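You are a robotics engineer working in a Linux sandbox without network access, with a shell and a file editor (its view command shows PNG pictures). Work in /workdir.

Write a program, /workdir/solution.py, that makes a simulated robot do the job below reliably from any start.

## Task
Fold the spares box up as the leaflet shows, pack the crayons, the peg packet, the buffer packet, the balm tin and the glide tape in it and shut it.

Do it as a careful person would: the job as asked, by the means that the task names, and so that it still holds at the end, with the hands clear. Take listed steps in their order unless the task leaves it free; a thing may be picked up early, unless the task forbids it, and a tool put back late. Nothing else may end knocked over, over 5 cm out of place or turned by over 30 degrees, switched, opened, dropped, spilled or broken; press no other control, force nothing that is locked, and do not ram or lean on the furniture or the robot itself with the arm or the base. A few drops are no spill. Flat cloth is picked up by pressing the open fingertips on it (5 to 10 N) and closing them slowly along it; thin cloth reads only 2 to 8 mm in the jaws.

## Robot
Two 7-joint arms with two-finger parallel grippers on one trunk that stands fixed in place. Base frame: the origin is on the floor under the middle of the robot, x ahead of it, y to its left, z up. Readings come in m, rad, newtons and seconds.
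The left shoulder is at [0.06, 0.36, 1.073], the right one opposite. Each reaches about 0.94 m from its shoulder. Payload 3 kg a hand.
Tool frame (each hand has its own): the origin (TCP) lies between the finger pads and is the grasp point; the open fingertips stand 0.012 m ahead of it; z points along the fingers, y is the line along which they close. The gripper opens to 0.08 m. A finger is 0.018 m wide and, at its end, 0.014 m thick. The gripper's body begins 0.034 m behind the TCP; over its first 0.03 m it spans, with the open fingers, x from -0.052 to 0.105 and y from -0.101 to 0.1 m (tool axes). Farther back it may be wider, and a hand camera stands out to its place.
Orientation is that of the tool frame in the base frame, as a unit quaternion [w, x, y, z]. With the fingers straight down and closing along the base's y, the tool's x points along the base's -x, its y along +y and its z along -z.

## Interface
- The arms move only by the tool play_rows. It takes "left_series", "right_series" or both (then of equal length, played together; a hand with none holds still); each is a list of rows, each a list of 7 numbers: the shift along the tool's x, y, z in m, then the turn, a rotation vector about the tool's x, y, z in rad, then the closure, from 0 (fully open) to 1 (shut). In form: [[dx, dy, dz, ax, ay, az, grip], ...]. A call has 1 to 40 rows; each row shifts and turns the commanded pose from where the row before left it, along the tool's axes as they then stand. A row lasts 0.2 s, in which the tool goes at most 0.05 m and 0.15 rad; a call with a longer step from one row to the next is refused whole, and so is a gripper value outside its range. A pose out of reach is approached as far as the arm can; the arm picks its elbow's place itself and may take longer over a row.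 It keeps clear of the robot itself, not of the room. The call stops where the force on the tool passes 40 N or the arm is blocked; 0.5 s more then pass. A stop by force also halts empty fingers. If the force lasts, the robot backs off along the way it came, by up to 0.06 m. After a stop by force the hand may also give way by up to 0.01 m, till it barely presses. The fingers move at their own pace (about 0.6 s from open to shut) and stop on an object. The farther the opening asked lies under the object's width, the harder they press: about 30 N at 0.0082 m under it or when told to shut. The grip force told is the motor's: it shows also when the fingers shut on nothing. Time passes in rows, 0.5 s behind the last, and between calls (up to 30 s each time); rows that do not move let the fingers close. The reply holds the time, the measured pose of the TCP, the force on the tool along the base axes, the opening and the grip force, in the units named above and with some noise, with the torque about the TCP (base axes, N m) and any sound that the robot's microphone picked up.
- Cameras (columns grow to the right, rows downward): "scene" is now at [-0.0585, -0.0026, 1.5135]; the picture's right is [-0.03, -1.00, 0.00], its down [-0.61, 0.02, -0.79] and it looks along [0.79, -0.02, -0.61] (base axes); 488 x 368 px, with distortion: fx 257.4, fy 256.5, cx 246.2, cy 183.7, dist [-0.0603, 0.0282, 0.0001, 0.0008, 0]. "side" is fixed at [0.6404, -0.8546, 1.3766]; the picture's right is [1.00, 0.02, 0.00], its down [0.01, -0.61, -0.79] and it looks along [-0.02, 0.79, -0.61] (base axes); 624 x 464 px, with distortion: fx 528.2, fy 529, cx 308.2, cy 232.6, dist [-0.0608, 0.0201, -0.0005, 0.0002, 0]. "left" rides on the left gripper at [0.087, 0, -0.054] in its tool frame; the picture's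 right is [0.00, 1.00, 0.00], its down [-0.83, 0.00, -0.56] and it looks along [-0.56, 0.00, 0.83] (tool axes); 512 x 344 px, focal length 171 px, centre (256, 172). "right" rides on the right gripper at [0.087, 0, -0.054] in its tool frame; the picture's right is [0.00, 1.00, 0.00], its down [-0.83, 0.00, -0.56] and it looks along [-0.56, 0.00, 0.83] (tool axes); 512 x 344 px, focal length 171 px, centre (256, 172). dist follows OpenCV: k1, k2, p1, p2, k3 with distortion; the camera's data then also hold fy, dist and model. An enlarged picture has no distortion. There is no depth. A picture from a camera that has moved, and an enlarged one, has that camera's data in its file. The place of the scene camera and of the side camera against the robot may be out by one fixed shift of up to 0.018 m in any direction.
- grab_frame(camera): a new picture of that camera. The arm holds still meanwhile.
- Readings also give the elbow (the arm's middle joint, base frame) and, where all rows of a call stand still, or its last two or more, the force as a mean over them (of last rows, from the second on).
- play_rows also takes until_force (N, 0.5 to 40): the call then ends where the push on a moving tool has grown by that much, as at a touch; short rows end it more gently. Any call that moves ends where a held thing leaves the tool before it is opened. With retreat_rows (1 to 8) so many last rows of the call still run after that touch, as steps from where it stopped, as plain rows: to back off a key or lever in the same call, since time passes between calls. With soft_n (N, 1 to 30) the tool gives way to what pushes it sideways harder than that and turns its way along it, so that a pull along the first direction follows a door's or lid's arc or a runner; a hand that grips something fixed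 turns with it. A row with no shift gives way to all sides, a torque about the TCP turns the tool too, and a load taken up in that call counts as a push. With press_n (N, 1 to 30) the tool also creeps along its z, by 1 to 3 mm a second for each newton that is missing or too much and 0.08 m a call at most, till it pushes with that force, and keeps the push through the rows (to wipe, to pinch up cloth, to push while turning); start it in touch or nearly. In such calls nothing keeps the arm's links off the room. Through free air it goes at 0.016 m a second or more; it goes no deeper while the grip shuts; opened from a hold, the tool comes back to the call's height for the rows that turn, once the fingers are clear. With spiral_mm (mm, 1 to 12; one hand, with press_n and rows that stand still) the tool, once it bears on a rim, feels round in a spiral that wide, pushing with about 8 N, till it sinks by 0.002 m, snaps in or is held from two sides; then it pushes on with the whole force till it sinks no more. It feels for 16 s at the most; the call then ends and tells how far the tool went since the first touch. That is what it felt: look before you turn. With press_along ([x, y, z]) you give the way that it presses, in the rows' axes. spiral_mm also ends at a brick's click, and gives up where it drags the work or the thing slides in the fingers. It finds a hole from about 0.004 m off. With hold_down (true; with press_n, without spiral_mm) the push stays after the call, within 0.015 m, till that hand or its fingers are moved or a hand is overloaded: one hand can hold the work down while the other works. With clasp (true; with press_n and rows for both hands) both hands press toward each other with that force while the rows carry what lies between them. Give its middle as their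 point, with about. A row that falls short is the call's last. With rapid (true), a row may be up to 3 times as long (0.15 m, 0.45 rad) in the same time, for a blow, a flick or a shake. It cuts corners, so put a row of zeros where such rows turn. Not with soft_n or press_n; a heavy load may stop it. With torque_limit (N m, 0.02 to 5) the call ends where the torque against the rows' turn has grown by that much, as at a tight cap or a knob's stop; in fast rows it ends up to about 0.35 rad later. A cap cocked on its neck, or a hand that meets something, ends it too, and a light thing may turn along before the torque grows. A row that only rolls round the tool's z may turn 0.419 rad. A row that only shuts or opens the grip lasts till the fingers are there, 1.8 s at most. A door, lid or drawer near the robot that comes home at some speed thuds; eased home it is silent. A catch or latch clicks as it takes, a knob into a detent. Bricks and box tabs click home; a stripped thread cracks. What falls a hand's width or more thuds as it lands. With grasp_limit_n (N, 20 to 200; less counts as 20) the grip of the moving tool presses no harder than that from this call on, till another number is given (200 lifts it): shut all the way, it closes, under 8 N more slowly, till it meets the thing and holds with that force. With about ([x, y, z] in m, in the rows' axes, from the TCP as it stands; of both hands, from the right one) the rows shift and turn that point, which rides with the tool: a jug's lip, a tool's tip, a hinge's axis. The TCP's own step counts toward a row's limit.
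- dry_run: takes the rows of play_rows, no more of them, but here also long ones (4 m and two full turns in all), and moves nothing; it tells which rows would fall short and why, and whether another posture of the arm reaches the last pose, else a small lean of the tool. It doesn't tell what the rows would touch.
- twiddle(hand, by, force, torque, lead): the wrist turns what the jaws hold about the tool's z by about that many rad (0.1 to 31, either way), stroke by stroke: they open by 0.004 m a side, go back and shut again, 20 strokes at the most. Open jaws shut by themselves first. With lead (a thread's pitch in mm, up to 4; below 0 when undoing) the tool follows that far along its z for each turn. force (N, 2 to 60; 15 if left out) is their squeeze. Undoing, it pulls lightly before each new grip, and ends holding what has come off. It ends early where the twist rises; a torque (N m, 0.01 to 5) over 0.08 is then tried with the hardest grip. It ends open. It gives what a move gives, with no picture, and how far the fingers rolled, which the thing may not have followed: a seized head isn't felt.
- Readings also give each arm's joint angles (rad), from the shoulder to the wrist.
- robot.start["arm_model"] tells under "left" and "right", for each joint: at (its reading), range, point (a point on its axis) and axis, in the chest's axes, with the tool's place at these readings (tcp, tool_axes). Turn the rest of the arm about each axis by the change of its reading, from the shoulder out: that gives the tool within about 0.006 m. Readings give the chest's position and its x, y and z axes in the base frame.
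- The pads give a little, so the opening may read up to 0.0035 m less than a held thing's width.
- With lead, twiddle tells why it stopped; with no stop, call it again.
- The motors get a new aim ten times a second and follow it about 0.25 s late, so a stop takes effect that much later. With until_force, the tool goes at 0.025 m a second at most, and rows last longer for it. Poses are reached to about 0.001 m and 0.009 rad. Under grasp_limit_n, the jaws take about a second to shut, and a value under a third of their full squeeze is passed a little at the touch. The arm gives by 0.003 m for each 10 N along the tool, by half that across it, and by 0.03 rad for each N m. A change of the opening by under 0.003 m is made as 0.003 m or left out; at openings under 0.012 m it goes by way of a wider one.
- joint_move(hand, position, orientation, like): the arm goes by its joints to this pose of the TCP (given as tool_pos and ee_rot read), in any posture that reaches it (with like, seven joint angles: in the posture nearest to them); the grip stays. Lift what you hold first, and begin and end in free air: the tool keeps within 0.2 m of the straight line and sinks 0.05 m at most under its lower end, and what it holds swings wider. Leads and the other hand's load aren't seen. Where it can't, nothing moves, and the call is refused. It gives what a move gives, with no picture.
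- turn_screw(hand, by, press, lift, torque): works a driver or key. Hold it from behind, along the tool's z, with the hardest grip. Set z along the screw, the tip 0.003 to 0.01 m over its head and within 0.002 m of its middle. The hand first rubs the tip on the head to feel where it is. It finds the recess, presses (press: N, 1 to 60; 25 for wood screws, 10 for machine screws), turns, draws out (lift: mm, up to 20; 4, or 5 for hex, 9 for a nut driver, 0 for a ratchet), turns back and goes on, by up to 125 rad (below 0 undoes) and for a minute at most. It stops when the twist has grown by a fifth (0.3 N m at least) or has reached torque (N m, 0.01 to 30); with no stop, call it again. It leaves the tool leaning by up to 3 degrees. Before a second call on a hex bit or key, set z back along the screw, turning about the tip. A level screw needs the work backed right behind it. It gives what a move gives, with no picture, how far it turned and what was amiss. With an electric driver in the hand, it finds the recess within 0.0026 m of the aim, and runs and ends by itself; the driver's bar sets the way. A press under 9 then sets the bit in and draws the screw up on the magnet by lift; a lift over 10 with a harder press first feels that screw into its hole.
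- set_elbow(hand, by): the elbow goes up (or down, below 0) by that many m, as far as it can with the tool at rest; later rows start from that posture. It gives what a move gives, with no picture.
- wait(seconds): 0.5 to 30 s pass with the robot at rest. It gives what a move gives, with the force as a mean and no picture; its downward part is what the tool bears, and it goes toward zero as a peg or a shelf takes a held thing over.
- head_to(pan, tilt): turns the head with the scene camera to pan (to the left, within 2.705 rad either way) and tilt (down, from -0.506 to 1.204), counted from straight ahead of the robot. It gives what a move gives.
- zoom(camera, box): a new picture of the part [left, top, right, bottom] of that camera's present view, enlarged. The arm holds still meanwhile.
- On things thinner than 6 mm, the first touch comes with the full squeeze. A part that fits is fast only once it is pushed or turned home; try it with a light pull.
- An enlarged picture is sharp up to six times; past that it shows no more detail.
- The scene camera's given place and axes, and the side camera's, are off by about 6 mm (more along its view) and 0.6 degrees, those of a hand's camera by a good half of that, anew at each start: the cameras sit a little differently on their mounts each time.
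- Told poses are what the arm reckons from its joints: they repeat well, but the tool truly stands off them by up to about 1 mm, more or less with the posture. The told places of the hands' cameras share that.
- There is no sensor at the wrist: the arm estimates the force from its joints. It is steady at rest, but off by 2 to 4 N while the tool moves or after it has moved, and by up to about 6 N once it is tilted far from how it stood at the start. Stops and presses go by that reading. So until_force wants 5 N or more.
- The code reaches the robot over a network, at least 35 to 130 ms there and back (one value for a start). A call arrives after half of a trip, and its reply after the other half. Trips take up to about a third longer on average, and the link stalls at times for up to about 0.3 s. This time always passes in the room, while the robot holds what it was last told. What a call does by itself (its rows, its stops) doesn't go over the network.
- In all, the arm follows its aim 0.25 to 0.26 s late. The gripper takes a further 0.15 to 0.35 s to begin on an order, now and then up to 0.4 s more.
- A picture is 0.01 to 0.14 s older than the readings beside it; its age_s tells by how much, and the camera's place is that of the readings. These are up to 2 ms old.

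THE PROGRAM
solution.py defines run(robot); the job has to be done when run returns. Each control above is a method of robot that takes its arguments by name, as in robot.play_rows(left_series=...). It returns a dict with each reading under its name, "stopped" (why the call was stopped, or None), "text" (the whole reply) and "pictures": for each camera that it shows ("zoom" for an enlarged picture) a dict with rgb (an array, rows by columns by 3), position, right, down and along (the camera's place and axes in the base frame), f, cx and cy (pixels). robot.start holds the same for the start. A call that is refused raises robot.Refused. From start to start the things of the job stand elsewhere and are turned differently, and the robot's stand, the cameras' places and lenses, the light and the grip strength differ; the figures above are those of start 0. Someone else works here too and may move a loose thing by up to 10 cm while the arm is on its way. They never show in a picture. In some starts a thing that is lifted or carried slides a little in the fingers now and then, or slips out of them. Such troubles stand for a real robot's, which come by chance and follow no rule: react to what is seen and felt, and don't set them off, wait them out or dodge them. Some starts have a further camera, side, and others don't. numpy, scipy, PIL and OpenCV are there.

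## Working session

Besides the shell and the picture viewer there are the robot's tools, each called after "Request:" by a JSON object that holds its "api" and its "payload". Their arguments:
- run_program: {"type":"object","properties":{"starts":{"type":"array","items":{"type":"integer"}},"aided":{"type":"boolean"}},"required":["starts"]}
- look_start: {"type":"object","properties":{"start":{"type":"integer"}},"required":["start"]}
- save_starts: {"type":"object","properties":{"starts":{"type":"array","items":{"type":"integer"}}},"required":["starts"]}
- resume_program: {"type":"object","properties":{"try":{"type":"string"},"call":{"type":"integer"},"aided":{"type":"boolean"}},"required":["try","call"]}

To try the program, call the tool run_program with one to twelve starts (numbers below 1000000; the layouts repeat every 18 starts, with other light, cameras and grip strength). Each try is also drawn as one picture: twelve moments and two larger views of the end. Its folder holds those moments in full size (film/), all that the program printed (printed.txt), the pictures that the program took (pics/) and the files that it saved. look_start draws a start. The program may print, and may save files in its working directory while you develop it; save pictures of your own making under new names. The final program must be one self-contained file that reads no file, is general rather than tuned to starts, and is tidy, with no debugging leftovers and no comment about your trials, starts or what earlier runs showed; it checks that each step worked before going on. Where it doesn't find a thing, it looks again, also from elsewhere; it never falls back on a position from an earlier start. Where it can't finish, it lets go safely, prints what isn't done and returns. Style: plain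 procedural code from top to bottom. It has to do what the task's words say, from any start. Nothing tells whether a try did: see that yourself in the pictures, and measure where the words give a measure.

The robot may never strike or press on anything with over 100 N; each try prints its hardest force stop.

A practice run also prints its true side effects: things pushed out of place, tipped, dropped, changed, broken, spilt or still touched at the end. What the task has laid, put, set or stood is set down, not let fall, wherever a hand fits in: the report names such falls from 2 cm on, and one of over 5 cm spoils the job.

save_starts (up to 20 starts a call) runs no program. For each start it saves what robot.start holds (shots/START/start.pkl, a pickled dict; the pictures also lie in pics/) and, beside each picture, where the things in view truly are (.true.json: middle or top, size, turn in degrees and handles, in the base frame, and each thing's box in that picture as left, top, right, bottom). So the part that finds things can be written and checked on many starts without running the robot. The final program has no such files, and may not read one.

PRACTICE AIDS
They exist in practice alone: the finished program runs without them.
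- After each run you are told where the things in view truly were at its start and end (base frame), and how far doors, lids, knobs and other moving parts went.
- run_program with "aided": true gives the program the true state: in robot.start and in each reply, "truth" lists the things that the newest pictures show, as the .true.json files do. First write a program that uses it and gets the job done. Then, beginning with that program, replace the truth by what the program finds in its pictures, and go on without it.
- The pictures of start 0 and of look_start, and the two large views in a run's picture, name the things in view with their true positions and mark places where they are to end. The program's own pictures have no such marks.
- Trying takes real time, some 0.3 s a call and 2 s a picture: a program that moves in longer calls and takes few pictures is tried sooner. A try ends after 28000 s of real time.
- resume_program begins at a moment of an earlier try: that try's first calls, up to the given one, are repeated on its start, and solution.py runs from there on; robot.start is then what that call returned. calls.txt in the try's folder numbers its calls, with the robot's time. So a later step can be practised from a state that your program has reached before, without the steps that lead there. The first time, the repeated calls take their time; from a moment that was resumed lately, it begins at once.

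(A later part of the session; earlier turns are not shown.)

```bash
cd /workdir && ls && wc -l src/*.py && cat B L Q && cat src/a_head.py src/b_move.py
```

```text
B
L
M
N
Q
R
col.py
kin.py
lib0.py
lib1.py
lib2.py
mont.py
ops.py
pics
runs
shots
solution.py
src
start0
vis.py
w
   84 src/a_head.py
  163 src/b_move.py
  431 src/c_see.py
  334 src/d_fold.py
  122 src/dev.py
  485 src/e_pack.py
 1619 total
#!/bin/bash
# B truth|half|vis|final
cd /workdir; cat src/a_head.py src/b_move.py src/c_see.py src/d_fold.py src/e_pack.py > solution.py
[ $1 = final ] && exit
cat src/dev.py >> solution.py
case $1 in truth) echo "USE_TRUTH=True";; half) echo "USE_TRUTH=1";; *) echo "USE_TRUTH=False";; esac >> solution.py
#!/bin/bash
# L seed run shut
sed -e "s/SEED/$1/" -e "s/SHUT/${3:-0}/" w/loop.py | ./R $2 'pack crayons' vis
#!/bin/bash
./M 'DROP|STUDY|^DO|PACKED|PRINT|FAILED|^!' 150 | grep -v -e 'test drop' -e 'changed by' -e 'drag_free>drag' -e 'nudge>drag' -e '>set_down.*stopped in row' | sed -e 's/q\[[^]]*\]//'
"""Fold the spares box up, pack the five things in it and shut it.

Lengths are in mm, angles in degrees. A pose is [x, y, z, lean in x, lean in y, yaw, opening].
Box points are (X, Y, height over the table) from the middle of its floor: X away from the robot,
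Y toward the lid. Folded card springs back, so each crease is bent well past its final angle.
"""
import cv2
import numpy as np
from scipy.ndimage import map_coordinates
from scipy.optimize import least_squares, minimize
from scipy.spatial.transform import Rotation

HANDS = ('left', 'right')
OTHER = {'left': 'right', 'right': 'left'}
SIDE = {'left': 1, 'right': -1}
PARK = {'left': [450, 350, 1000, 0, 0, 0, 0], 'right': [450, -420, 1000, 0, 0, 0, 0]}
WORKPLACE = (680, -100, 740)  # the part of the table top round which the blank is searched for
ELBOW_AHEAD = [0.35, 0, 0.26, 2.7, -2.35, 0.5, -3.3]  # joint angles (rad) for reaching under the table's edge
SKEW = 2  # the box is worked on slightly askew, so that none of its edges can catch along the table's edge
CLEAR_VIEW = (505, 290)  # columns and rows of a hand's picture; the gripper's body fills the rows below
MOUNT = {hand: [f'{hand} {k}' for k in ('dx', 'dy', 'dz', 'rx', 'ry', 'rz')] for hand in HANDS}


def across(*half):
    """The outline that is made of these corners and their mirror images."""
    return [*half, *[(-x, y) for x, y in half[::-1]]]


# The flat blank. Name: the panel that it hangs on, and its outline, which begins with the crease.
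PANELS = {
    'floor': (None, across((96.3, -86.5), (96.3, 86.5))),
    'front wall': ('floor', [(-97.3, -86.5), (97.3, -86.5), (97.3, -137.7), (-97.3, -137.7)]),
    'wall top': ('front wall', [(-93.6, -137.7), (93.6, -137.7), (93.3, -144.5), (-93.3, -144.5)]),
    'inner wall': ('wall top', [(-93.3, -144.5), (93.3, -144.5), (90.3, -192.8), (-90.3, -192.8)]),
    'back wall': ('floor', [(-96, 86.5), (96, 86.5), (96, 137.6), (-96, 137.6)]),
    'lid': ('back wall', [(-92.3, 137.6), (92.3, 137.6), (92.3, 300.5), (-92.3, 300.5)]),
    'flap': ('lid', [(-87, 300.5), (87, 300.5), (75, 344.2), (-75, 344.2)]),
}
for end, s in (('near', -1), ('far', 1)):
    PANELS[f'{end} side'] = ('floor', [(s * x, y) for x, y in ((96.3, -83), (96.3, 83), (146.8, 83), (146.8, -83))])
    PANELS[f'{end} wing'] = ('lid', [(s * x, y) for x, y in (
        (92.3, 145.5), (92.3, 295), (134.5, 279), (134.5, 193), (122, 167), (107, 151))])
    for wall, e in (('front', -1), ('back', 1)):
        PANELS[f'{end} {wall} ear'] = (f'{end} side', [(s * x, e * y) for x, y in (
            (99, 83), (145, 83), (145, 122), (135, 142.3), (99, 142.3))])
# The panels that stay square once the inner wall has clicked into the floor.
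LOCKED = {'front wall': 89.5, 'wall top': 80.5, 'inner wall': 99, 'near side': 90, 'far side': 90,
          'near front ear': 89.6, 'far front ear': 89.6}

# Name: size, whether it is round, hues (degrees), least saturation, then its place in the box:
# X and Y of its middle, the hand's yaw there, and how far along the thing from its middle it is gripped.
THINGS = {
    'crayons': ((85, 30, 18), False, (8, 29), 0.42, (-39, 56, 0, 18)),
    'peg packet': ((55, 38, 20), False, (205, 250), 0.38, (40, 54, 0, -17)),
    'buffer packet': ((62, 42, 18), False, (-20, 8), 0.42, (0, -24, 90, 0)),
    'balm tin': ((53, 53, 21), True, (100, 158), 0.30, (-55, -15, 0, 0)),
    'glide tape': ((52, 52, 19), True, (40, 62), 0.64, (55, -16, 0, 0)),
}
WOOD = np.array([1.15, 1.04, 0.81])  # the table's red, green and blue, on which pictures are balanced

arm = {}    # the robot, its last reply, and the pose that each hand was last sent to
world = {}  # the box's place and creases, the table's height and edge, the errors of the camera mounts


class Failed(Exception):
    """A step did not work."""


def sin(a):
    return np.sin(np.radians(a))


def cos(a):
    return np.cos(np.radians(a))


def rotation(vector):
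    return Rotation.from_rotvec(vector, degrees=True).as_matrix()


def unit(v):
    return v / np.linalg.norm(v, axis=-1, keepdims=True)


# ---------------------------------------------------------------- moving

def tool_axes(q):
    return rotation([q[4], -q[3], 0]) @ rotation([0, 0, q[5]]) @ np.diag([-1, 1, -1])


def measured(hand):
    reply = arm['reply']
    axes = Rotation.from_quat(np.roll(reply[hand + '_ee_rot'], -1)).as_matrix()
    aside = max(np.hypot(*axes[:2, 2]), 1e-9)
    lean = axes[:2, 2] / aside * np.degrees(np.arctan2(aside, -axes[2, 2]))
    spin = tool_axes([0, 0, 0, *lean, 0]).T @ axes
    near = arm[hand][5]
    yaw = near + (180 - np.degrees(np.arctan2(spin[1, 0], spin[0, 0])) - near) % 360 - 180
    return np.array([*1000 * np.array(reply[hand + '_tool_pos']), *lean, yaw, 1000 * reply[hand + '_width']])


def force(hand):
    return np.array(arm['reply'][hand + '_ft_force'])


def shifted(q, x=0, y=0, z=0, opening=None):
    return np.array([q[0] + x, q[1] + y, q[2] + z, *q[3:6], q[6] if opening is None else opening], float)


def play(ways, step=30, **options):
    """Take each hand through its list of poses, with at most `step` mm and 8 degrees a row."""
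    ways = {hand: np.vstack([arm[hand], way]) for hand, way in ways.items()}
    legs = np.diff(list(ways.values()), axis=1)
    counts = np.maximum(np.linalg.norm(legs[..., :3], axis=2) / step, np.linalg.norm(legs[..., 3:6], axis=2) / 8)
    counts = np.maximum(np.ceil(counts.max(axis=0) - 1e-6), 1).astype(int)
    rows = {hand: [] for hand in ways}
    for hand, way in ways.items():
        for begin, finish, count in zip(way, way[1:], counts):
            poses = np.linspace(begin, finish, count + 1)
            for a, b in zip(poses, poses[1:]):
                back = tool_axes(a).T
                turn = Rotation.from_matrix(back @ tool_axes(b)).as_rotvec()
                rows[hand].append(np.r_[back @ (b - a)[:3] / 1000, turn, np.clip(1 - b[6] / 80, 0, 1)].tolist())
    short = False
    for i in range(0, counts.sum(), 40):
        reply = arm['reply'] = arm['robot'].play_rows(**{h + '_series': rows[h][i:i + 40] for h in ways}, **options)
        arm['clicks'] += reply['text'].count('click')
        short = short or 'out of reach' in reply['text'] or 'would meet' in reply['text']
        if reply['stopped']:
            break
    for hand, way in ways.items():
        arm[hand] = way[-1].copy()
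    if reply['stopped'] or short:
        missed = max(np.linalg.norm((measured(hand) - arm[hand])[:3]) for hand in ways)
        for hand in HANDS if reply['stopped'] else ways:
            arm[hand][:6] = measured(hand)[:6]
        if 'until_force' not in options and (reply['stopped'] or missed > 8):
            raise Failed(reply['stopped'] or 'a pose is out of reach')


def go(hand, *poses, **options):
    play({hand: poses}, **options)


def grip(hand, opening, **options):
    go(hand, shifted(arm[hand], opening=opening), **options)


def wait(seconds):
    arm['reply'] = arm['robot'].wait(seconds=seconds)


def rise(hand, height=900):
    if arm[hand][2] < height - 20:
        go(hand, shifted(arm[hand], z=height - arm[hand][2]), step=40)


def hover(hand, q, height=900, posture=None):
    """Go through free air to the place over pose q, with the elbow up and room in all joints."""
    rise(hand, height)
    if abs(q[6] - arm[hand][6]) > 2:
        grip(hand, q[6])
    q = shifted(q, z=max(height - q[2], 0))
    wrist = q[:3] - 200 * tool_axes(q)[:, 2]
    inward = np.arctan2(360 - SIDE[hand] * wrist[1], wrist[0] - 60)
    roll = np.clip(inward + SIDE[hand] * np.radians(q[5]), -3.6, 2.0)
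    try:
        arm['reply'] = arm['robot'].joint_move(
            hand=hand, position=(q[:3] / 1000).tolist(), like=posture or [float(inward), 0.2, 0, 2, 0, 1, float(roll)],
            orientation=np.roll(Rotation.from_matrix(tool_axes(q)).as_quat(), 1).tolist())
    except arm['robot'].Refused:
        go(hand, q, step=40)
        return
    arm[hand] = q
    if arm['reply']['stopped']:
        arm[hand][:6] = measured(hand)[:6]
        raise Failed(arm['reply']['stopped'])


def park(hand):
    if np.linalg.norm((arm[hand] - PARK[hand])[:6]) > 10:
        hover(hand, shifted(PARK[hand], opening=arm[hand][6]))


def box_axes():
    return rotation([0, 0, world['yaw']])


def at(point, lean=(0, 0), yaw=0, opening=0, part=(0, 0, 12)):
    """The pose that brings this part of the tool (at first the middle of its tip) to a box point."""
    q = np.array([0, 0, 0, *box_axes()[:2, :2] @ lean, yaw + world['yaw'], opening])
    q[:3] = [world['x'], world['y'], world['table']] + box_axes() @ point - tool_axes(q) @ part
    return q


def lowest_at(point, lean, yaw, opening=0):
    """As `at`, but the fingers' lowest corner has the point's height."""
    q = at(point, lean, yaw, opening)
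    return shifted(q, z=np.abs(tool_axes(q)[2, :2]) @ [9, opening / 2 + 14])


def bearing(crease, outward, angle, radius, lean, yaw):
    """The pose of shut fingers that bear on a panel's outer face, `radius` from its crease."""
    along = np.array([*cos(angle) * np.array(outward), sin(angle)])
    normal = np.array([*sin(angle) * np.array(outward), -cos(angle)])
    into = -tool_axes(at(crease, lean, yaw)).T @ box_axes() @ normal
    corner = [9, 14] * np.clip(4 * into[:2], -1, 1)
    return at(crease + radius * along + 1.5 * normal, lean, yaw, 0, (*corner, 12))


def hold(hand, spot, lean, yaw, opening=56, push=22, top=3):
    """Press the card down with the fingertips, and leave the hand so."""
    def over(height):
        return lowest_at([*spot, top + height], lean, yaw, opening)

    approach(hand, over(130))
    go(hand, over(60), over(12), step=40)
    go(hand, over(3), step=4)
    idle = force(hand)
    sag = np.r_[unit(over(0)[:2] - [60, 360 * SIDE[hand]]) / 4, 1]
    go(hand, shifted(over(0), *-7 * sag), step=4)
    for _ in range(2):
        felt = force(hand) - idle
        deeper = np.clip((push - felt[2]) / 2.6, -4, 4)
        go(hand, shifted(arm[hand], *np.r_[np.clip(felt[:2] / 5, -2, 2), 0] - deeper * sag), step=4)


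def crease_for(hand, normal, seconds=8):
    """Make up for the arm's give against a panel with this outward normal, and let the crease set."""
    goal, normal = arm[hand][:3].copy(), box_axes() @ normal
    for _ in range(3):
        if np.linalg.norm(force(hand)) < 20:
            go(hand, shifted(arm[hand], *normal * np.clip((goal - measured(hand)[:3]) @ normal, -5, 5)), step=3)
    wait(seconds)


def back_off():
    """Draw both hands out of the card, wherever they are."""
    arm.update({hand: measured(hand) for hand in HANDS})
    low = [hand for hand in HANDS if arm[hand][2] < 880]
    for hand in sorted(low, key=lambda h: force(h)[2]):
        grip(hand, min(arm[hand][6] + 14, 80), until_force=40)
        go(hand, shifted(arm[hand], *-55 * tool_axes(arm[hand])[:, 2]), step=10, until_force=30)
    for hand in sorted(low, key=lambda h: np.hypot(*arm[h][3:5])):
        go(hand, shifted(arm[hand], y=30 * SIDE[hand], z=930 - arm[hand][2]), until_force=30)
```

```bash
cd /workdir && cat src/c_see.py
```

```text
# ---------------------------------------------------------------- seeing

def outline_marks():
    """Points along the rims of all panels: panel number, place, outward normal, and whether the rim is cut."""
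    marks = []
    for number, (name, (_, corners)) in enumerate(PANELS.items()):
        corners = np.array(corners, float)
        creases = [np.array(c[:2], float) for n, (parent, c) in PANELS.items() if parent and name in (n, parent)]
        for a, b in zip(corners, np.roll(corners, -1, axis=0)):
            along, length = unit(b - a), np.linalg.norm(b - a)
            normal = along[::-1] * [1, -1]
            normal *= np.sign(normal @ (a - corners.mean(axis=0)))
            cut = not any(np.abs((crease - a) @ normal).max() < 0.5 for crease in creases)
            marks += [(number, *a + d * along, 0, *normal, 0, cut) for d in np.arange(4, length - 3, 4)]
    marks = np.array(marks)
    return marks[:, 0].astype(int), marks[:, 1:4], marks[:, 4:7], marks[:, 7] > 0


MARK_PANEL, MARK_PLACE, MARK_NORMAL, MARK_CUT = outline_marks()


def panel_frames(state):
    """For each panel the turn and shift that take it from the flat blank to where it stands."""
    frames = {}
    for name, (parent, corners) in PANELS.items():
        if parent is None:
            frames[name] = rotation([0, 0, state['yaw']]), np.array([state['x'], state['y'], state['table'] + 1.5])
            continue
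        a, b, c = np.c_[corners[:3], np.zeros(3)]
        fold = rotation(unit(b - a) * np.sign(np.cross(b - a, c - a)[2]) * state[name])
        turn, shift = frames[parent]
        frames[name] = turn @ fold, shift + turn @ (a - fold @ a)
    return np.array([f[0] for f in frames.values()]), np.array([f[1] for f in frames.values()])


def picture(hand):
    """A picture of the hand's camera, with a measure of teal that is naught on wood, grey and black."""
    view = dict(arm['robot'].grab_frame(camera=hand)['pictures'][hand], hand=hand)
    return analysed(view)


def analysed(view):
    view['smooth'] = cv2.GaussianBlur(np.asarray(view['rgb'], np.float32), (0, 0), 0.7)
    red, green, blue = cv2.split(view['smooth'])
    view['teal'] = 3 * green - 2 * red - blue
    view['purity'] = np.where((blue > red) & (blue > 0.7 * green), view['teal'] / (green + 8), 0)
    return view


def camera(view, state):
    axes = np.array([view['right'], view['down'], view['along']])
    error = np.array([state[k] for k in MOUNT[view['hand']]])
    return 1000 * np.array(view['position']) + error[:3] @ axes, rotation(error[3:]) @ axes


def project(view, state, points):
    eye, axes = camera(view, state)
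    local = (points - eye) @ axes.T
    return local[..., :2] / np.maximum(local[..., 2:], 1) * view['f'] + [view['cx'], view['cy']]


def ground(view, pixels, height):
    """Where the lines of sight through these pixels come down to this height."""
    eye, axes = camera(view, world)
    rays = (pixels - [view['cx'], view['cy']]) / view['f'] @ axes[:2] + axes[2]
    return eye + rays * (height - eye[2]) / np.minimum(rays[..., 2:], -1e-3)


def sample(image, pixels, outside=np.nan):
    return map_coordinates(image, [pixels[..., 1], pixels[..., 0]], order=1, cval=outside)


def rim_points(view, state, frames):
    """Where the teal ends at each mark, the way out of the panel as the camera sees it, and the rim's seen width."""
    turns, shifts = frames[0][MARK_PANEL], frames[1][MARK_PANEL]
    points = np.einsum('nij,nj->ni', turns, MARK_PLACE) + shifts
    normal, face = np.einsum('nij,nj->ni', turns, MARK_NORMAL), turns[:, :, 2]
    toward = unit(camera(view, state)[0] - points)
    facing, edge_on = (toward * face).sum(1, keepdims=True), (toward * normal).sum(1, keepdims=True)
    out = unit(normal * np.abs(facing) - face * np.sign(facing) * edge_on)
    points += 1.5 * np.where(MARK_CUT[:, None], face * np.sign(facing), out)
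    return points, out, np.abs(facing[:, 0]), 3 * edge_on[:, 0]


def covered(eye, points, frames):
    """For each point and each panel: how far the panel lies before it on the line of sight (NaN if off that line)."""
    ahead = []
    for turn, shift, (_, corners) in zip(*frames, PANELS.values()):
        begin, ray = (eye - shift) @ turn, (points - eye) @ turn
        part = -begin[2] / np.where(np.abs(ray[:, 2]) < 1e-6, 1e-6, ray[:, 2])
        offset = (begin + part[:, None] * ray)[:, None, :2] - corners
        edges = np.roll(corners, -1, axis=0) - corners
        sides = edges[:, 0] * offset[..., 1] - edges[:, 1] * offset[..., 0]
        inside = ((sides > 0).all(axis=1) | (sides < 0).all(axis=1)) & (part > 0)
        ahead.append(np.where(inside, (1 - part) * np.linalg.norm(ray, axis=1), np.nan))
    return np.array(ahead).T


def visible_rims(view, state):
    """The marks at which this camera should see teal end: their numbers, pixels and outward directions."""
    frames, eye = panel_frames(state), camera(view, state)[0]
    points, out, facing, rim = rim_points(view, state, frames)
    hidden = (covered(eye, points - 2 * out, frames) > 2.5).any(axis=1)
    backed = np.isfinite(covered(eye, points - 4 * out, frames)).any(axis=1)
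    clear = np.isnan(covered(eye, points + 4 * out, frames)).all(axis=1)
    pixels = project(view, state, points)
    along = np.cross(out, unit(eye - points))
    way = unit(project(view, state, points + along) - pixels)[:, ::-1] * [1, -1]
    way *= np.sign(((project(view, state, points + out) - pixels) * way).sum(axis=1))[:, None]
    framed = ((pixels > 6) & (pixels < CLEAR_VIEW)).all(axis=1)
    numbers = np.flatnonzero(framed & ~hidden & backed & (clear | MARK_CUT & (rim > 2)))
    return numbers, pixels[numbers], way[numbers]


def find_rims(view, state, reach):
    """The visible marks, whether teal ends within `reach` pixels of each, where it does, and the outward way."""
    numbers, pixels, way = visible_rims(view, state)
    steps = np.arange(-reach - 2, reach + 2.1, 0.5)
    line = pixels[:, None] + steps[:, None] * way[:, None]
    teal, purity = sample(view['teal'], line), sample(view['purity'], line)
    drop = np.nan_to_num(teal[:, 2:-6] - teal[:, 6:-2])
    inner, outer = np.fmax(purity[:, :-8], purity[:, 2:-6]), np.fmin(purity[:, 8:], purity[:, 6:-2])
    merit = drop * ((inner > 0.5) & (outer < 0.72 * inner) & (drop > 8)) / (1 + (steps[4:-4] / reach) ** 2)
    rows, best = np.arange(len(numbers)), merit.argmax(axis=1)
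    middle = np.clip(best, 1, drop.shape[1] - 2)
    before, peak, after = (drop[rows, middle + k] for k in (-1, 0, 1))
    offset = steps[4 + middle] + np.clip(0.25 * (after - before) / np.maximum(2 * peak - before - after, 0.1), -1, 1)
    return numbers, merit[rows, best] > 0, pixels + offset[:, None] * way, way


def fit(views, spread, reaches=(8, 5, 3, 2)):
    """Refine the values of `world` that are named in `spread` (name: how far it may be out) on the card's rims."""
    names = list(spread)
    guess, sigma = np.array([world[k] for k in names]), np.array(list(spread.values()))

    def misfit(values):
        state = {**world, **dict(zip(names, values))}
        frames = panel_frames(state)
        return np.concatenate([(values - guess) / sigma] + [
            ((project(view, state, rim_points(view, state, frames)[0][numbers]) - pixels) * way).sum(axis=1)[found]
            for view, (numbers, found, pixels, way) in zip(views, rims)])

    for reach in reaches:
        rims = [find_rims(view, world, reach) for view in views]
        best = least_squares(misfit, [world[k] for k in names], loss='cauchy', f_scale=reach / 4, max_nfev=15)
        world.update(zip(names, best.x))


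def support(views, state, names=tuple(PANELS), reach=1.5):
    """How many of these panels' marks are seen where they should be, and how many should be seen."""
    wanted = [list(PANELS).index(name) for name in names]
    rims = [find_rims(view, state, reach) for view in views]
    found = np.concatenate([found[np.isin(MARK_PANEL[numbers], wanted)] for numbers, found, _, _ in rims])
    return found.sum(), max(len(found), 1)


def search_box(views, span, turn):
    """Try places up to `span` mm and `turn` degrees from the one believed, and take the best."""
    steps = np.arange(-span, span + 1, 7)
    grid = np.array([(x, y, 0) for x in steps for y in steps])
    centre, best = np.array([world['x'], world['y'], 0]), (-np.inf,)
    for yaw in world['yaw'] + np.arange(-turn, turn + 1, 4):
        state, score = {**world, 'yaw': yaw}, 0
        for view in views:
            numbers = visible_rims(view, state)[0][::4]
            points, out = (v[numbers] for v in rim_points(view, state, panel_frames(state))[:2])
            teal = (view['purity'] > 0.5).astype(np.float32)
            for offset in (-7, 7):
                pixels = project(view, state, points + offset * out + grid[:, None])
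                score = score - np.sign(offset) * sample(teal, pixels, 0.5).sum(axis=1) / max(len(numbers), 1)
        best = max(best, (score.max(), *(centre + grid[score.argmax()])[:2], yaw))
    world.update(x=best[1], y=best[2], yaw=best[3])


def viewpoints(raised=0):
    """A picture from each hand, from over the two ends of the box."""
    for hand in HANDS[::-1]:
        rise(hand)
    for hand, y in (('right', -140), ('left', 240)):
        hover(hand, [min(world['x'], 620) + 50, world['y'] + y, world['table'] + 220 + raised, -12, 0, 0, 80])
    return [picture(hand) for hand in HANDS]


def survey(*moved):
    """Find the box again, and the angles of the named creases, which may be anywhere."""
    for raised in (0, 50):
        views = viewpoints(raised)
        if locate(views, moved):
            return views
    raise Failed('the box is not seen as it should be')


def stray_area(views, state):
    """How many pixels are teal where the box should not be, or not teal where it should be."""
    frames, total = panel_frames(state), 0
    for view in views:
        drawn = np.zeros(view['purity'].shape, np.uint8)
        for turn, shift, (_, corners) in zip(*frames, PANELS.values()):
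            cv2.fillConvexPoly(drawn, project(view, state, corners @ turn.T[:2] + shift).round().astype(np.int32), 1)
        total += np.count_nonzero(drawn != (view['purity'] > 0.5))
    return total


def search_crease(views, name):
    """Try all angles of a crease, and take the best."""
    carried = [name] + [n for n, (parent, _) in PANELS.items() if parent == name]

    def merit(angle):
        found, expected = support(views, {**world, name: angle}, carried)
        return found - 0.4 * expected - stray_area(views, {**world, name: angle}) / 40 - abs(angle - world[name]) / 15

    world[name] = max(np.arange(-9, 130, 3.0), key=merit)


def locate(views, moved=()):
    """Fit the box to these views; search farther round if they don't bear the fit out."""
    place = {'x': 20, 'y': 20, 'yaw': 10}
    believed = dict(world)
    for span in (0, 126):
        if span:
            search_box(views, span, 32)
        fit(views, place, (8, 5, 3))
        for name in moved * len(moved):
            search_crease(views, name)
        fast = LOCKED if world['latched'] else ('wall top', 'inner wall')
        standing = [name for name in PANELS if (abs(world[name]) > 10 or name in moved) and name not in fast]
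        fit(views, {**place, **{name: 3 for name in standing}}, (3, 2, 2))
        found, expected = support(views, world)
        if found > 0.65 * expected:
            return True
        world.update(believed)
    return False


def approach(hand, q, posture=None):
    """Go to the place over pose q, and make sure from there that the box is still where it was seen."""
    hover(hand, q, posture=posture)
    check_box(hand)


def check_box(hand):
    """Fail if this hand's camera shows the box elsewhere, unless a survey has just refuted the same doubt."""
    view, believed = picture(hand), dict(world)
    fit([view], {'x': 20, 'y': 20, 'yaw': 10}, (12, 6, 3))
    found, expected = support([view], world, reach=3)
    moved = np.linalg.norm([(world[k] - believed[k]) * scale for k, scale in (('x', 1), ('y', 1), ('yaw', 2))])
    world.update(believed)
    doubt = np.r_[arm[hand][:3], world['x'], world['y']]
    if expected > 60 and (moved > 11 or found < 0.33 * expected) and np.linalg.norm(doubt - world['doubt']) > 4:
        world['doubt'] = doubt
        raise Failed('the box is not where it was')


def calibrate(raised):
    """Find the flat blank, and from several views of it the errors of the two camera mounts."""
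    views = viewpoints(30 + raised)
    search_box(views, 210, 44)
    fit(views, {'x': 20, 'y': 20, 'yaw': 10})
    middle, table = world['y'] + 75, world['table'] + raised / 2
    for hand in HANDS:
        park(OTHER[hand])
        s = SIDE[hand]
        for q in ([660, middle, table + 170, -15, 0, 0], [640, middle + 40 * s, table + 230, 0, 15 * s, -90 * s],
                  [640, middle, table + 200, 15, 0, -170 * s], [670, middle + 130 * s, table + 130, -8, 0, 0]):
            hover(hand, [*q, 80], table + 120)
            views.append(picture(hand))
    mounts = {key: 3 if k < 3 else 0.3 for hand in HANDS for k, key in enumerate(MOUNT[hand])}
    fit(views, {'x': 20, 'y': 20, 'yaw': 10, **mounts}, (10, 6, 3, 2, 2))
    if any(found < 0.55 * expected for found, expected in (support([view], world) for view in views)):
        raise Failed('the views of the blank do not agree')


def find_edge(views):
    """The table's near edge: its x abreast of the box, and its turn."""
    xs, ys = np.arange(400, 720.0), world['y'] + np.arange(-330, 480, 6.0)
    ground = np.stack([*np.meshgrid(xs, ys), np.full((len(ys), len(xs)), world['table'])], axis=-1)
    points = []
    for view in views:
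        red, _, blue = (sample(c, project(view, world, ground)) for c in cv2.split(view['smooth']))
        wood = np.nan_to_num(red - blue)
        step = cv2.filter2D(wood, -1, np.r_[-np.ones(8), 0, np.ones(8)][None] / 8)
        best = step.argmax(axis=1)
        rows = np.arange(len(ys))
        good = (step[rows, best] > 20) & (np.abs(red - blue)[rows, np.maximum(best - 8, 0)] < 25)
        points += list(zip(xs[best[good]], ys[good] - world['y']))
    if len(points) < 40:
        raise Failed("the table's edge is not seen")
    x, y = np.array(points).T
    line = least_squares(lambda p: p[0] + p[1] * y / 100 - x, [np.median(x), 0], loss='cauchy').x
    world.update({'edge': line[0], 'edge y': world['y'], 'edge turn': -np.degrees(np.arctan(line[1] / 100))})


def block(size, round_):
    """The corners of a thing of this size round its middle: the lower ones, then the upper ones."""
    turns = np.arange(0, 360, 15)
    ring = np.c_[cos(turns), sin(turns)] if round_ else np.array([(1, 1), (1, -1), (-1, -1), (-1, 1)])
    return np.vstack([np.c_[ring, np.full(len(ring), z)] for z in (-1, 1)]) * size / 2


def prism(name, x, y, yaw, foot):
    """The corners of a thing that lies level at this place."""
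    size = world['sizes'][name]
    return block(size, THINGS[name][1]) @ rotation([0, 0, yaw]).T + [x, y, foot + size[2] / 2]


def colours(view, name):
    """Masks of a picture: the thing's own colour, what would suit the thing or its label, and what is unlike wood."""
    pixels = np.mgrid[:CLEAR_VIEW[0]:6, :CLEAR_VIEW[1]:6].reshape(2, -1).T
    x, y, _ = ground(view, pixels, world['table']).T
    wood = view['smooth'][pixels[:, 1], pixels[:, 0]]
    wood = np.median([128 * WOOD, *wood[(x > 560) & (x < 1000) & (np.abs(y) < 600) & (wood[:, 0] > 1.15 * wood[:, 2])]], axis=0)
    balanced = np.float32(view['smooth'] * WOOD * wood.mean() / wood)
    hue, saturation, value = cv2.split(cv2.cvtColor(balanced / 255, cv2.COLOR_RGB2HSV))
    (first, last), least = THINGS[name][2:4]
    off_hue = np.abs((hue - (first + last) / 2 + 180) % 360 - 180) - (last - first) / 2
    own = (off_hue < 0) & (saturation > least) & (value > 0.1)
    card = (hue > 160) & (hue < 202) & (saturation > 0.3)
    suits = own | ~card & ((off_hue < 35) | (saturation < 0.3) & (value > 0.2))
    tint = (balanced + 3) / (balanced.mean(axis=2, keepdims=True) + 3)
    unlike = np.clip(2 * np.linalg.norm(tint - WOOD, axis=2) / np.linalg.norm(WOOD - 1) - 0.7, own, 1)
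    return own, np.float32(suits), np.float32(unlike)


def contrast(view, mask, corners, blur=1):
    """How much higher the mask is just inside the outline of these corners than just outside it."""
    hull = cv2.convexHull(project(view, world, corners).astype(np.float32))[:, 0]
    edges = np.roll(hull, -1, axis=0) - hull
    rim = hull + np.linspace(0.06, 0.94, 8)[:, None, None] * edges
    out = unit(edges)[:, ::-1] * [1, -1]
    reach = blur * np.sqrt(cv2.contourArea(hull)) * np.array([0.025, 0.06, 0.13])[:, None, None, None] * out
    step = sample(mask, rim - reach, 0.5) - sample(mask, rim + reach, 0.5)
    return np.average(step.mean(axis=(0, 1)), weights=np.linalg.norm(edges, axis=1))


def in_box_frame(points):
    return (np.array(points)[..., :2] - [world['x'], world['y']]) @ rotation([0, 0, world['yaw']])[:2, :2]


def foot_at(spot):
    """The height of what a thing lies on: the card or the table."""
    X, Y = in_box_frame(spot)
    return world['table'] + (3 if abs(X) < 96 and -86 < Y < 300 else 0)


def find_thing(view, name, least=0.48):
    """The x, y and yaw of a thing, from the outline that fits best round a patch of its colour; None if it isn't seen."""
    size, round_ = world['sizes'][name], THINGS[name][1]
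    own, suits, unlike_wood = colours(view, name)
    count, blobs = cv2.connectedComponents(cv2.dilate(own.astype(np.uint8), np.ones((5, 5), np.uint8)))
    eye, axes = camera(view, world)
    patches, found = [], []
    for k in range(1, count):
        pixels = np.argwhere(own & (blobs == k))[:, ::-1]
        spot = ground(view, pixels.mean(axis=0), world['table'] + size[2])
        depth = (spot - eye) @ axes[2]
        area = len(pixels) * (depth / view['f']) ** 2
        if depth < 600 and 430 < spot[0] < 1060 and 30 < area < 6000:
            patches.append((area, *spot[:2]))
    for _, *spot in sorted(patches)[-6:]:
        foot = foot_at(spot)
        mask = suits if foot > world['table'] else suits * unlike_wood

        def misfit(p, blur=1):
            return -contrast(view, mask, prism(name, *p, foot), blur)

        steps = np.arange(-5, 6) * size[0] / 10
        tries = [(spot[0] + x, spot[1] + y, yaw) for x in steps for y in steps for yaw in range(0, 1 if round_ else 180, 20)]
        for guess in sorted(tries, key=lambda p: misfit(p, 2))[:3]:
            simplex = guess + np.vstack([np.zeros(3), np.diag([4, 4, 8])])
            best = minimize(misfit, guess, method='Nelder-Mead', options={'initial_simplex': simplex, 'xatol': 0.1})
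            found.append((best.fun, *best.x))
    return np.array(min(found)[1:]) if found and min(found)[0] < -least else None


def edginess(view):
    """A measure from 0 to 1 of how sharply the colour changes at each pixel, in light and shade alike."""
    level = np.log(view['smooth'] + 20)
    slope = np.sqrt(sum(np.square(cv2.Sobel(level, -1, *order) / 8).sum(axis=2) for order in ((1, 0), (0, 1))))
    return cv2.GaussianBlur(slope / (slope + 0.15), (0, 0), 0.7)


def on_edges(view, edges, corners):
    """How well the outline of a thing, and that of its face toward the camera, lie on a picture's edges."""
    faces = corners.reshape(2, -1, 3)
    face = faces[np.linalg.norm(faces.mean(axis=1) - camera(view, world)[0], axis=1).argmin()]
    total = 0
    for points in (corners, face):
        hull = cv2.convexHull(project(view, world, points).astype(np.float32))[:, 0]
        sides = np.roll(hull, -1, axis=0) - hull
        values = sample(edges, hull + np.linspace(0.06, 0.94, 8)[:, None, None] * sides, 0)
        total += np.average(values.mean(axis=0), weights=np.linalg.norm(sides, axis=1)) / 2
    return total


def fit_fallen(views, name, spot):
    """The middle and the axes of a thing near this spot that may lie anyhow, and how well its outline fits."""
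    size, round_ = THINGS[name][:2]
    corners, foot = block(size, round_), foot_at(spot)
    masks = [suits * unlike_wood for _, suits, unlike_wood in (colours(view, name) for view in views)]
    edges = [edginess(view) for view in views]

    def axes(p):
        return Rotation.from_euler('ZYX', p[3:], degrees=True).as_matrix()

    def misfit(p, blur):
        points = corners @ axes(p).T + p[:3]
        merit = np.mean([contrast(view, mask, points, blur) for view, mask in zip(views, masks)])
        if blur == 1:
            merit += 2 * np.mean([on_edges(view, edge, points) for view, edge in zip(views, edges)])
        return max(foot - 1 - points[:, 2].min(), 0) / 20 - merit

    def refined(guess, blur, calls):
        simplex = guess + np.vstack([np.zeros(6), np.diag([2, 2, -3, 5, 8, 8]) * blur])
        return minimize(misfit, guess, (blur,), 'Nelder-Mead', options={'initial_simplex': simplex, 'maxfev': calls}).x

    def resting(place, turn, lift):
        p = np.array([*place, 0, *turn])
        p[2] = foot + lift - (corners @ axes(p).T)[:, 2].min()
        return p

    if round_:
        kinds = [[(yaw, pitch, 0) for yaw in range(0, 360, 20)] for pitch in (0, 25, 50, 75)]
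    else:
        kinds = [[(yaw, pitch, roll) for yaw in range(0, 360, 20)] for pitch in (0, 30, 65) for roll in (0, 40, 90)]
    guesses = [min((resting(spot[:2], turn, lift) for turn in turns), key=lambda p: misfit(p, 2)) for turns in kinds for lift in (0, 20)]
    guesses = sorted((refined(guess, 2, 100) for guess in guesses), key=lambda p: misfit(p, 2))[:5]
    guesses += [resting(p[:2], (p[3], 0, np.round(p[5] / 90) * 90), lift) for p in guesses[:2] for lift in (0, 19)]
    best = refined(min((refined(guess, 1, 200) for guess in guesses), key=lambda p: misfit(p, 1)), 1, 300)
    return best[:3], axes(best), -misfit(best, 1)
```

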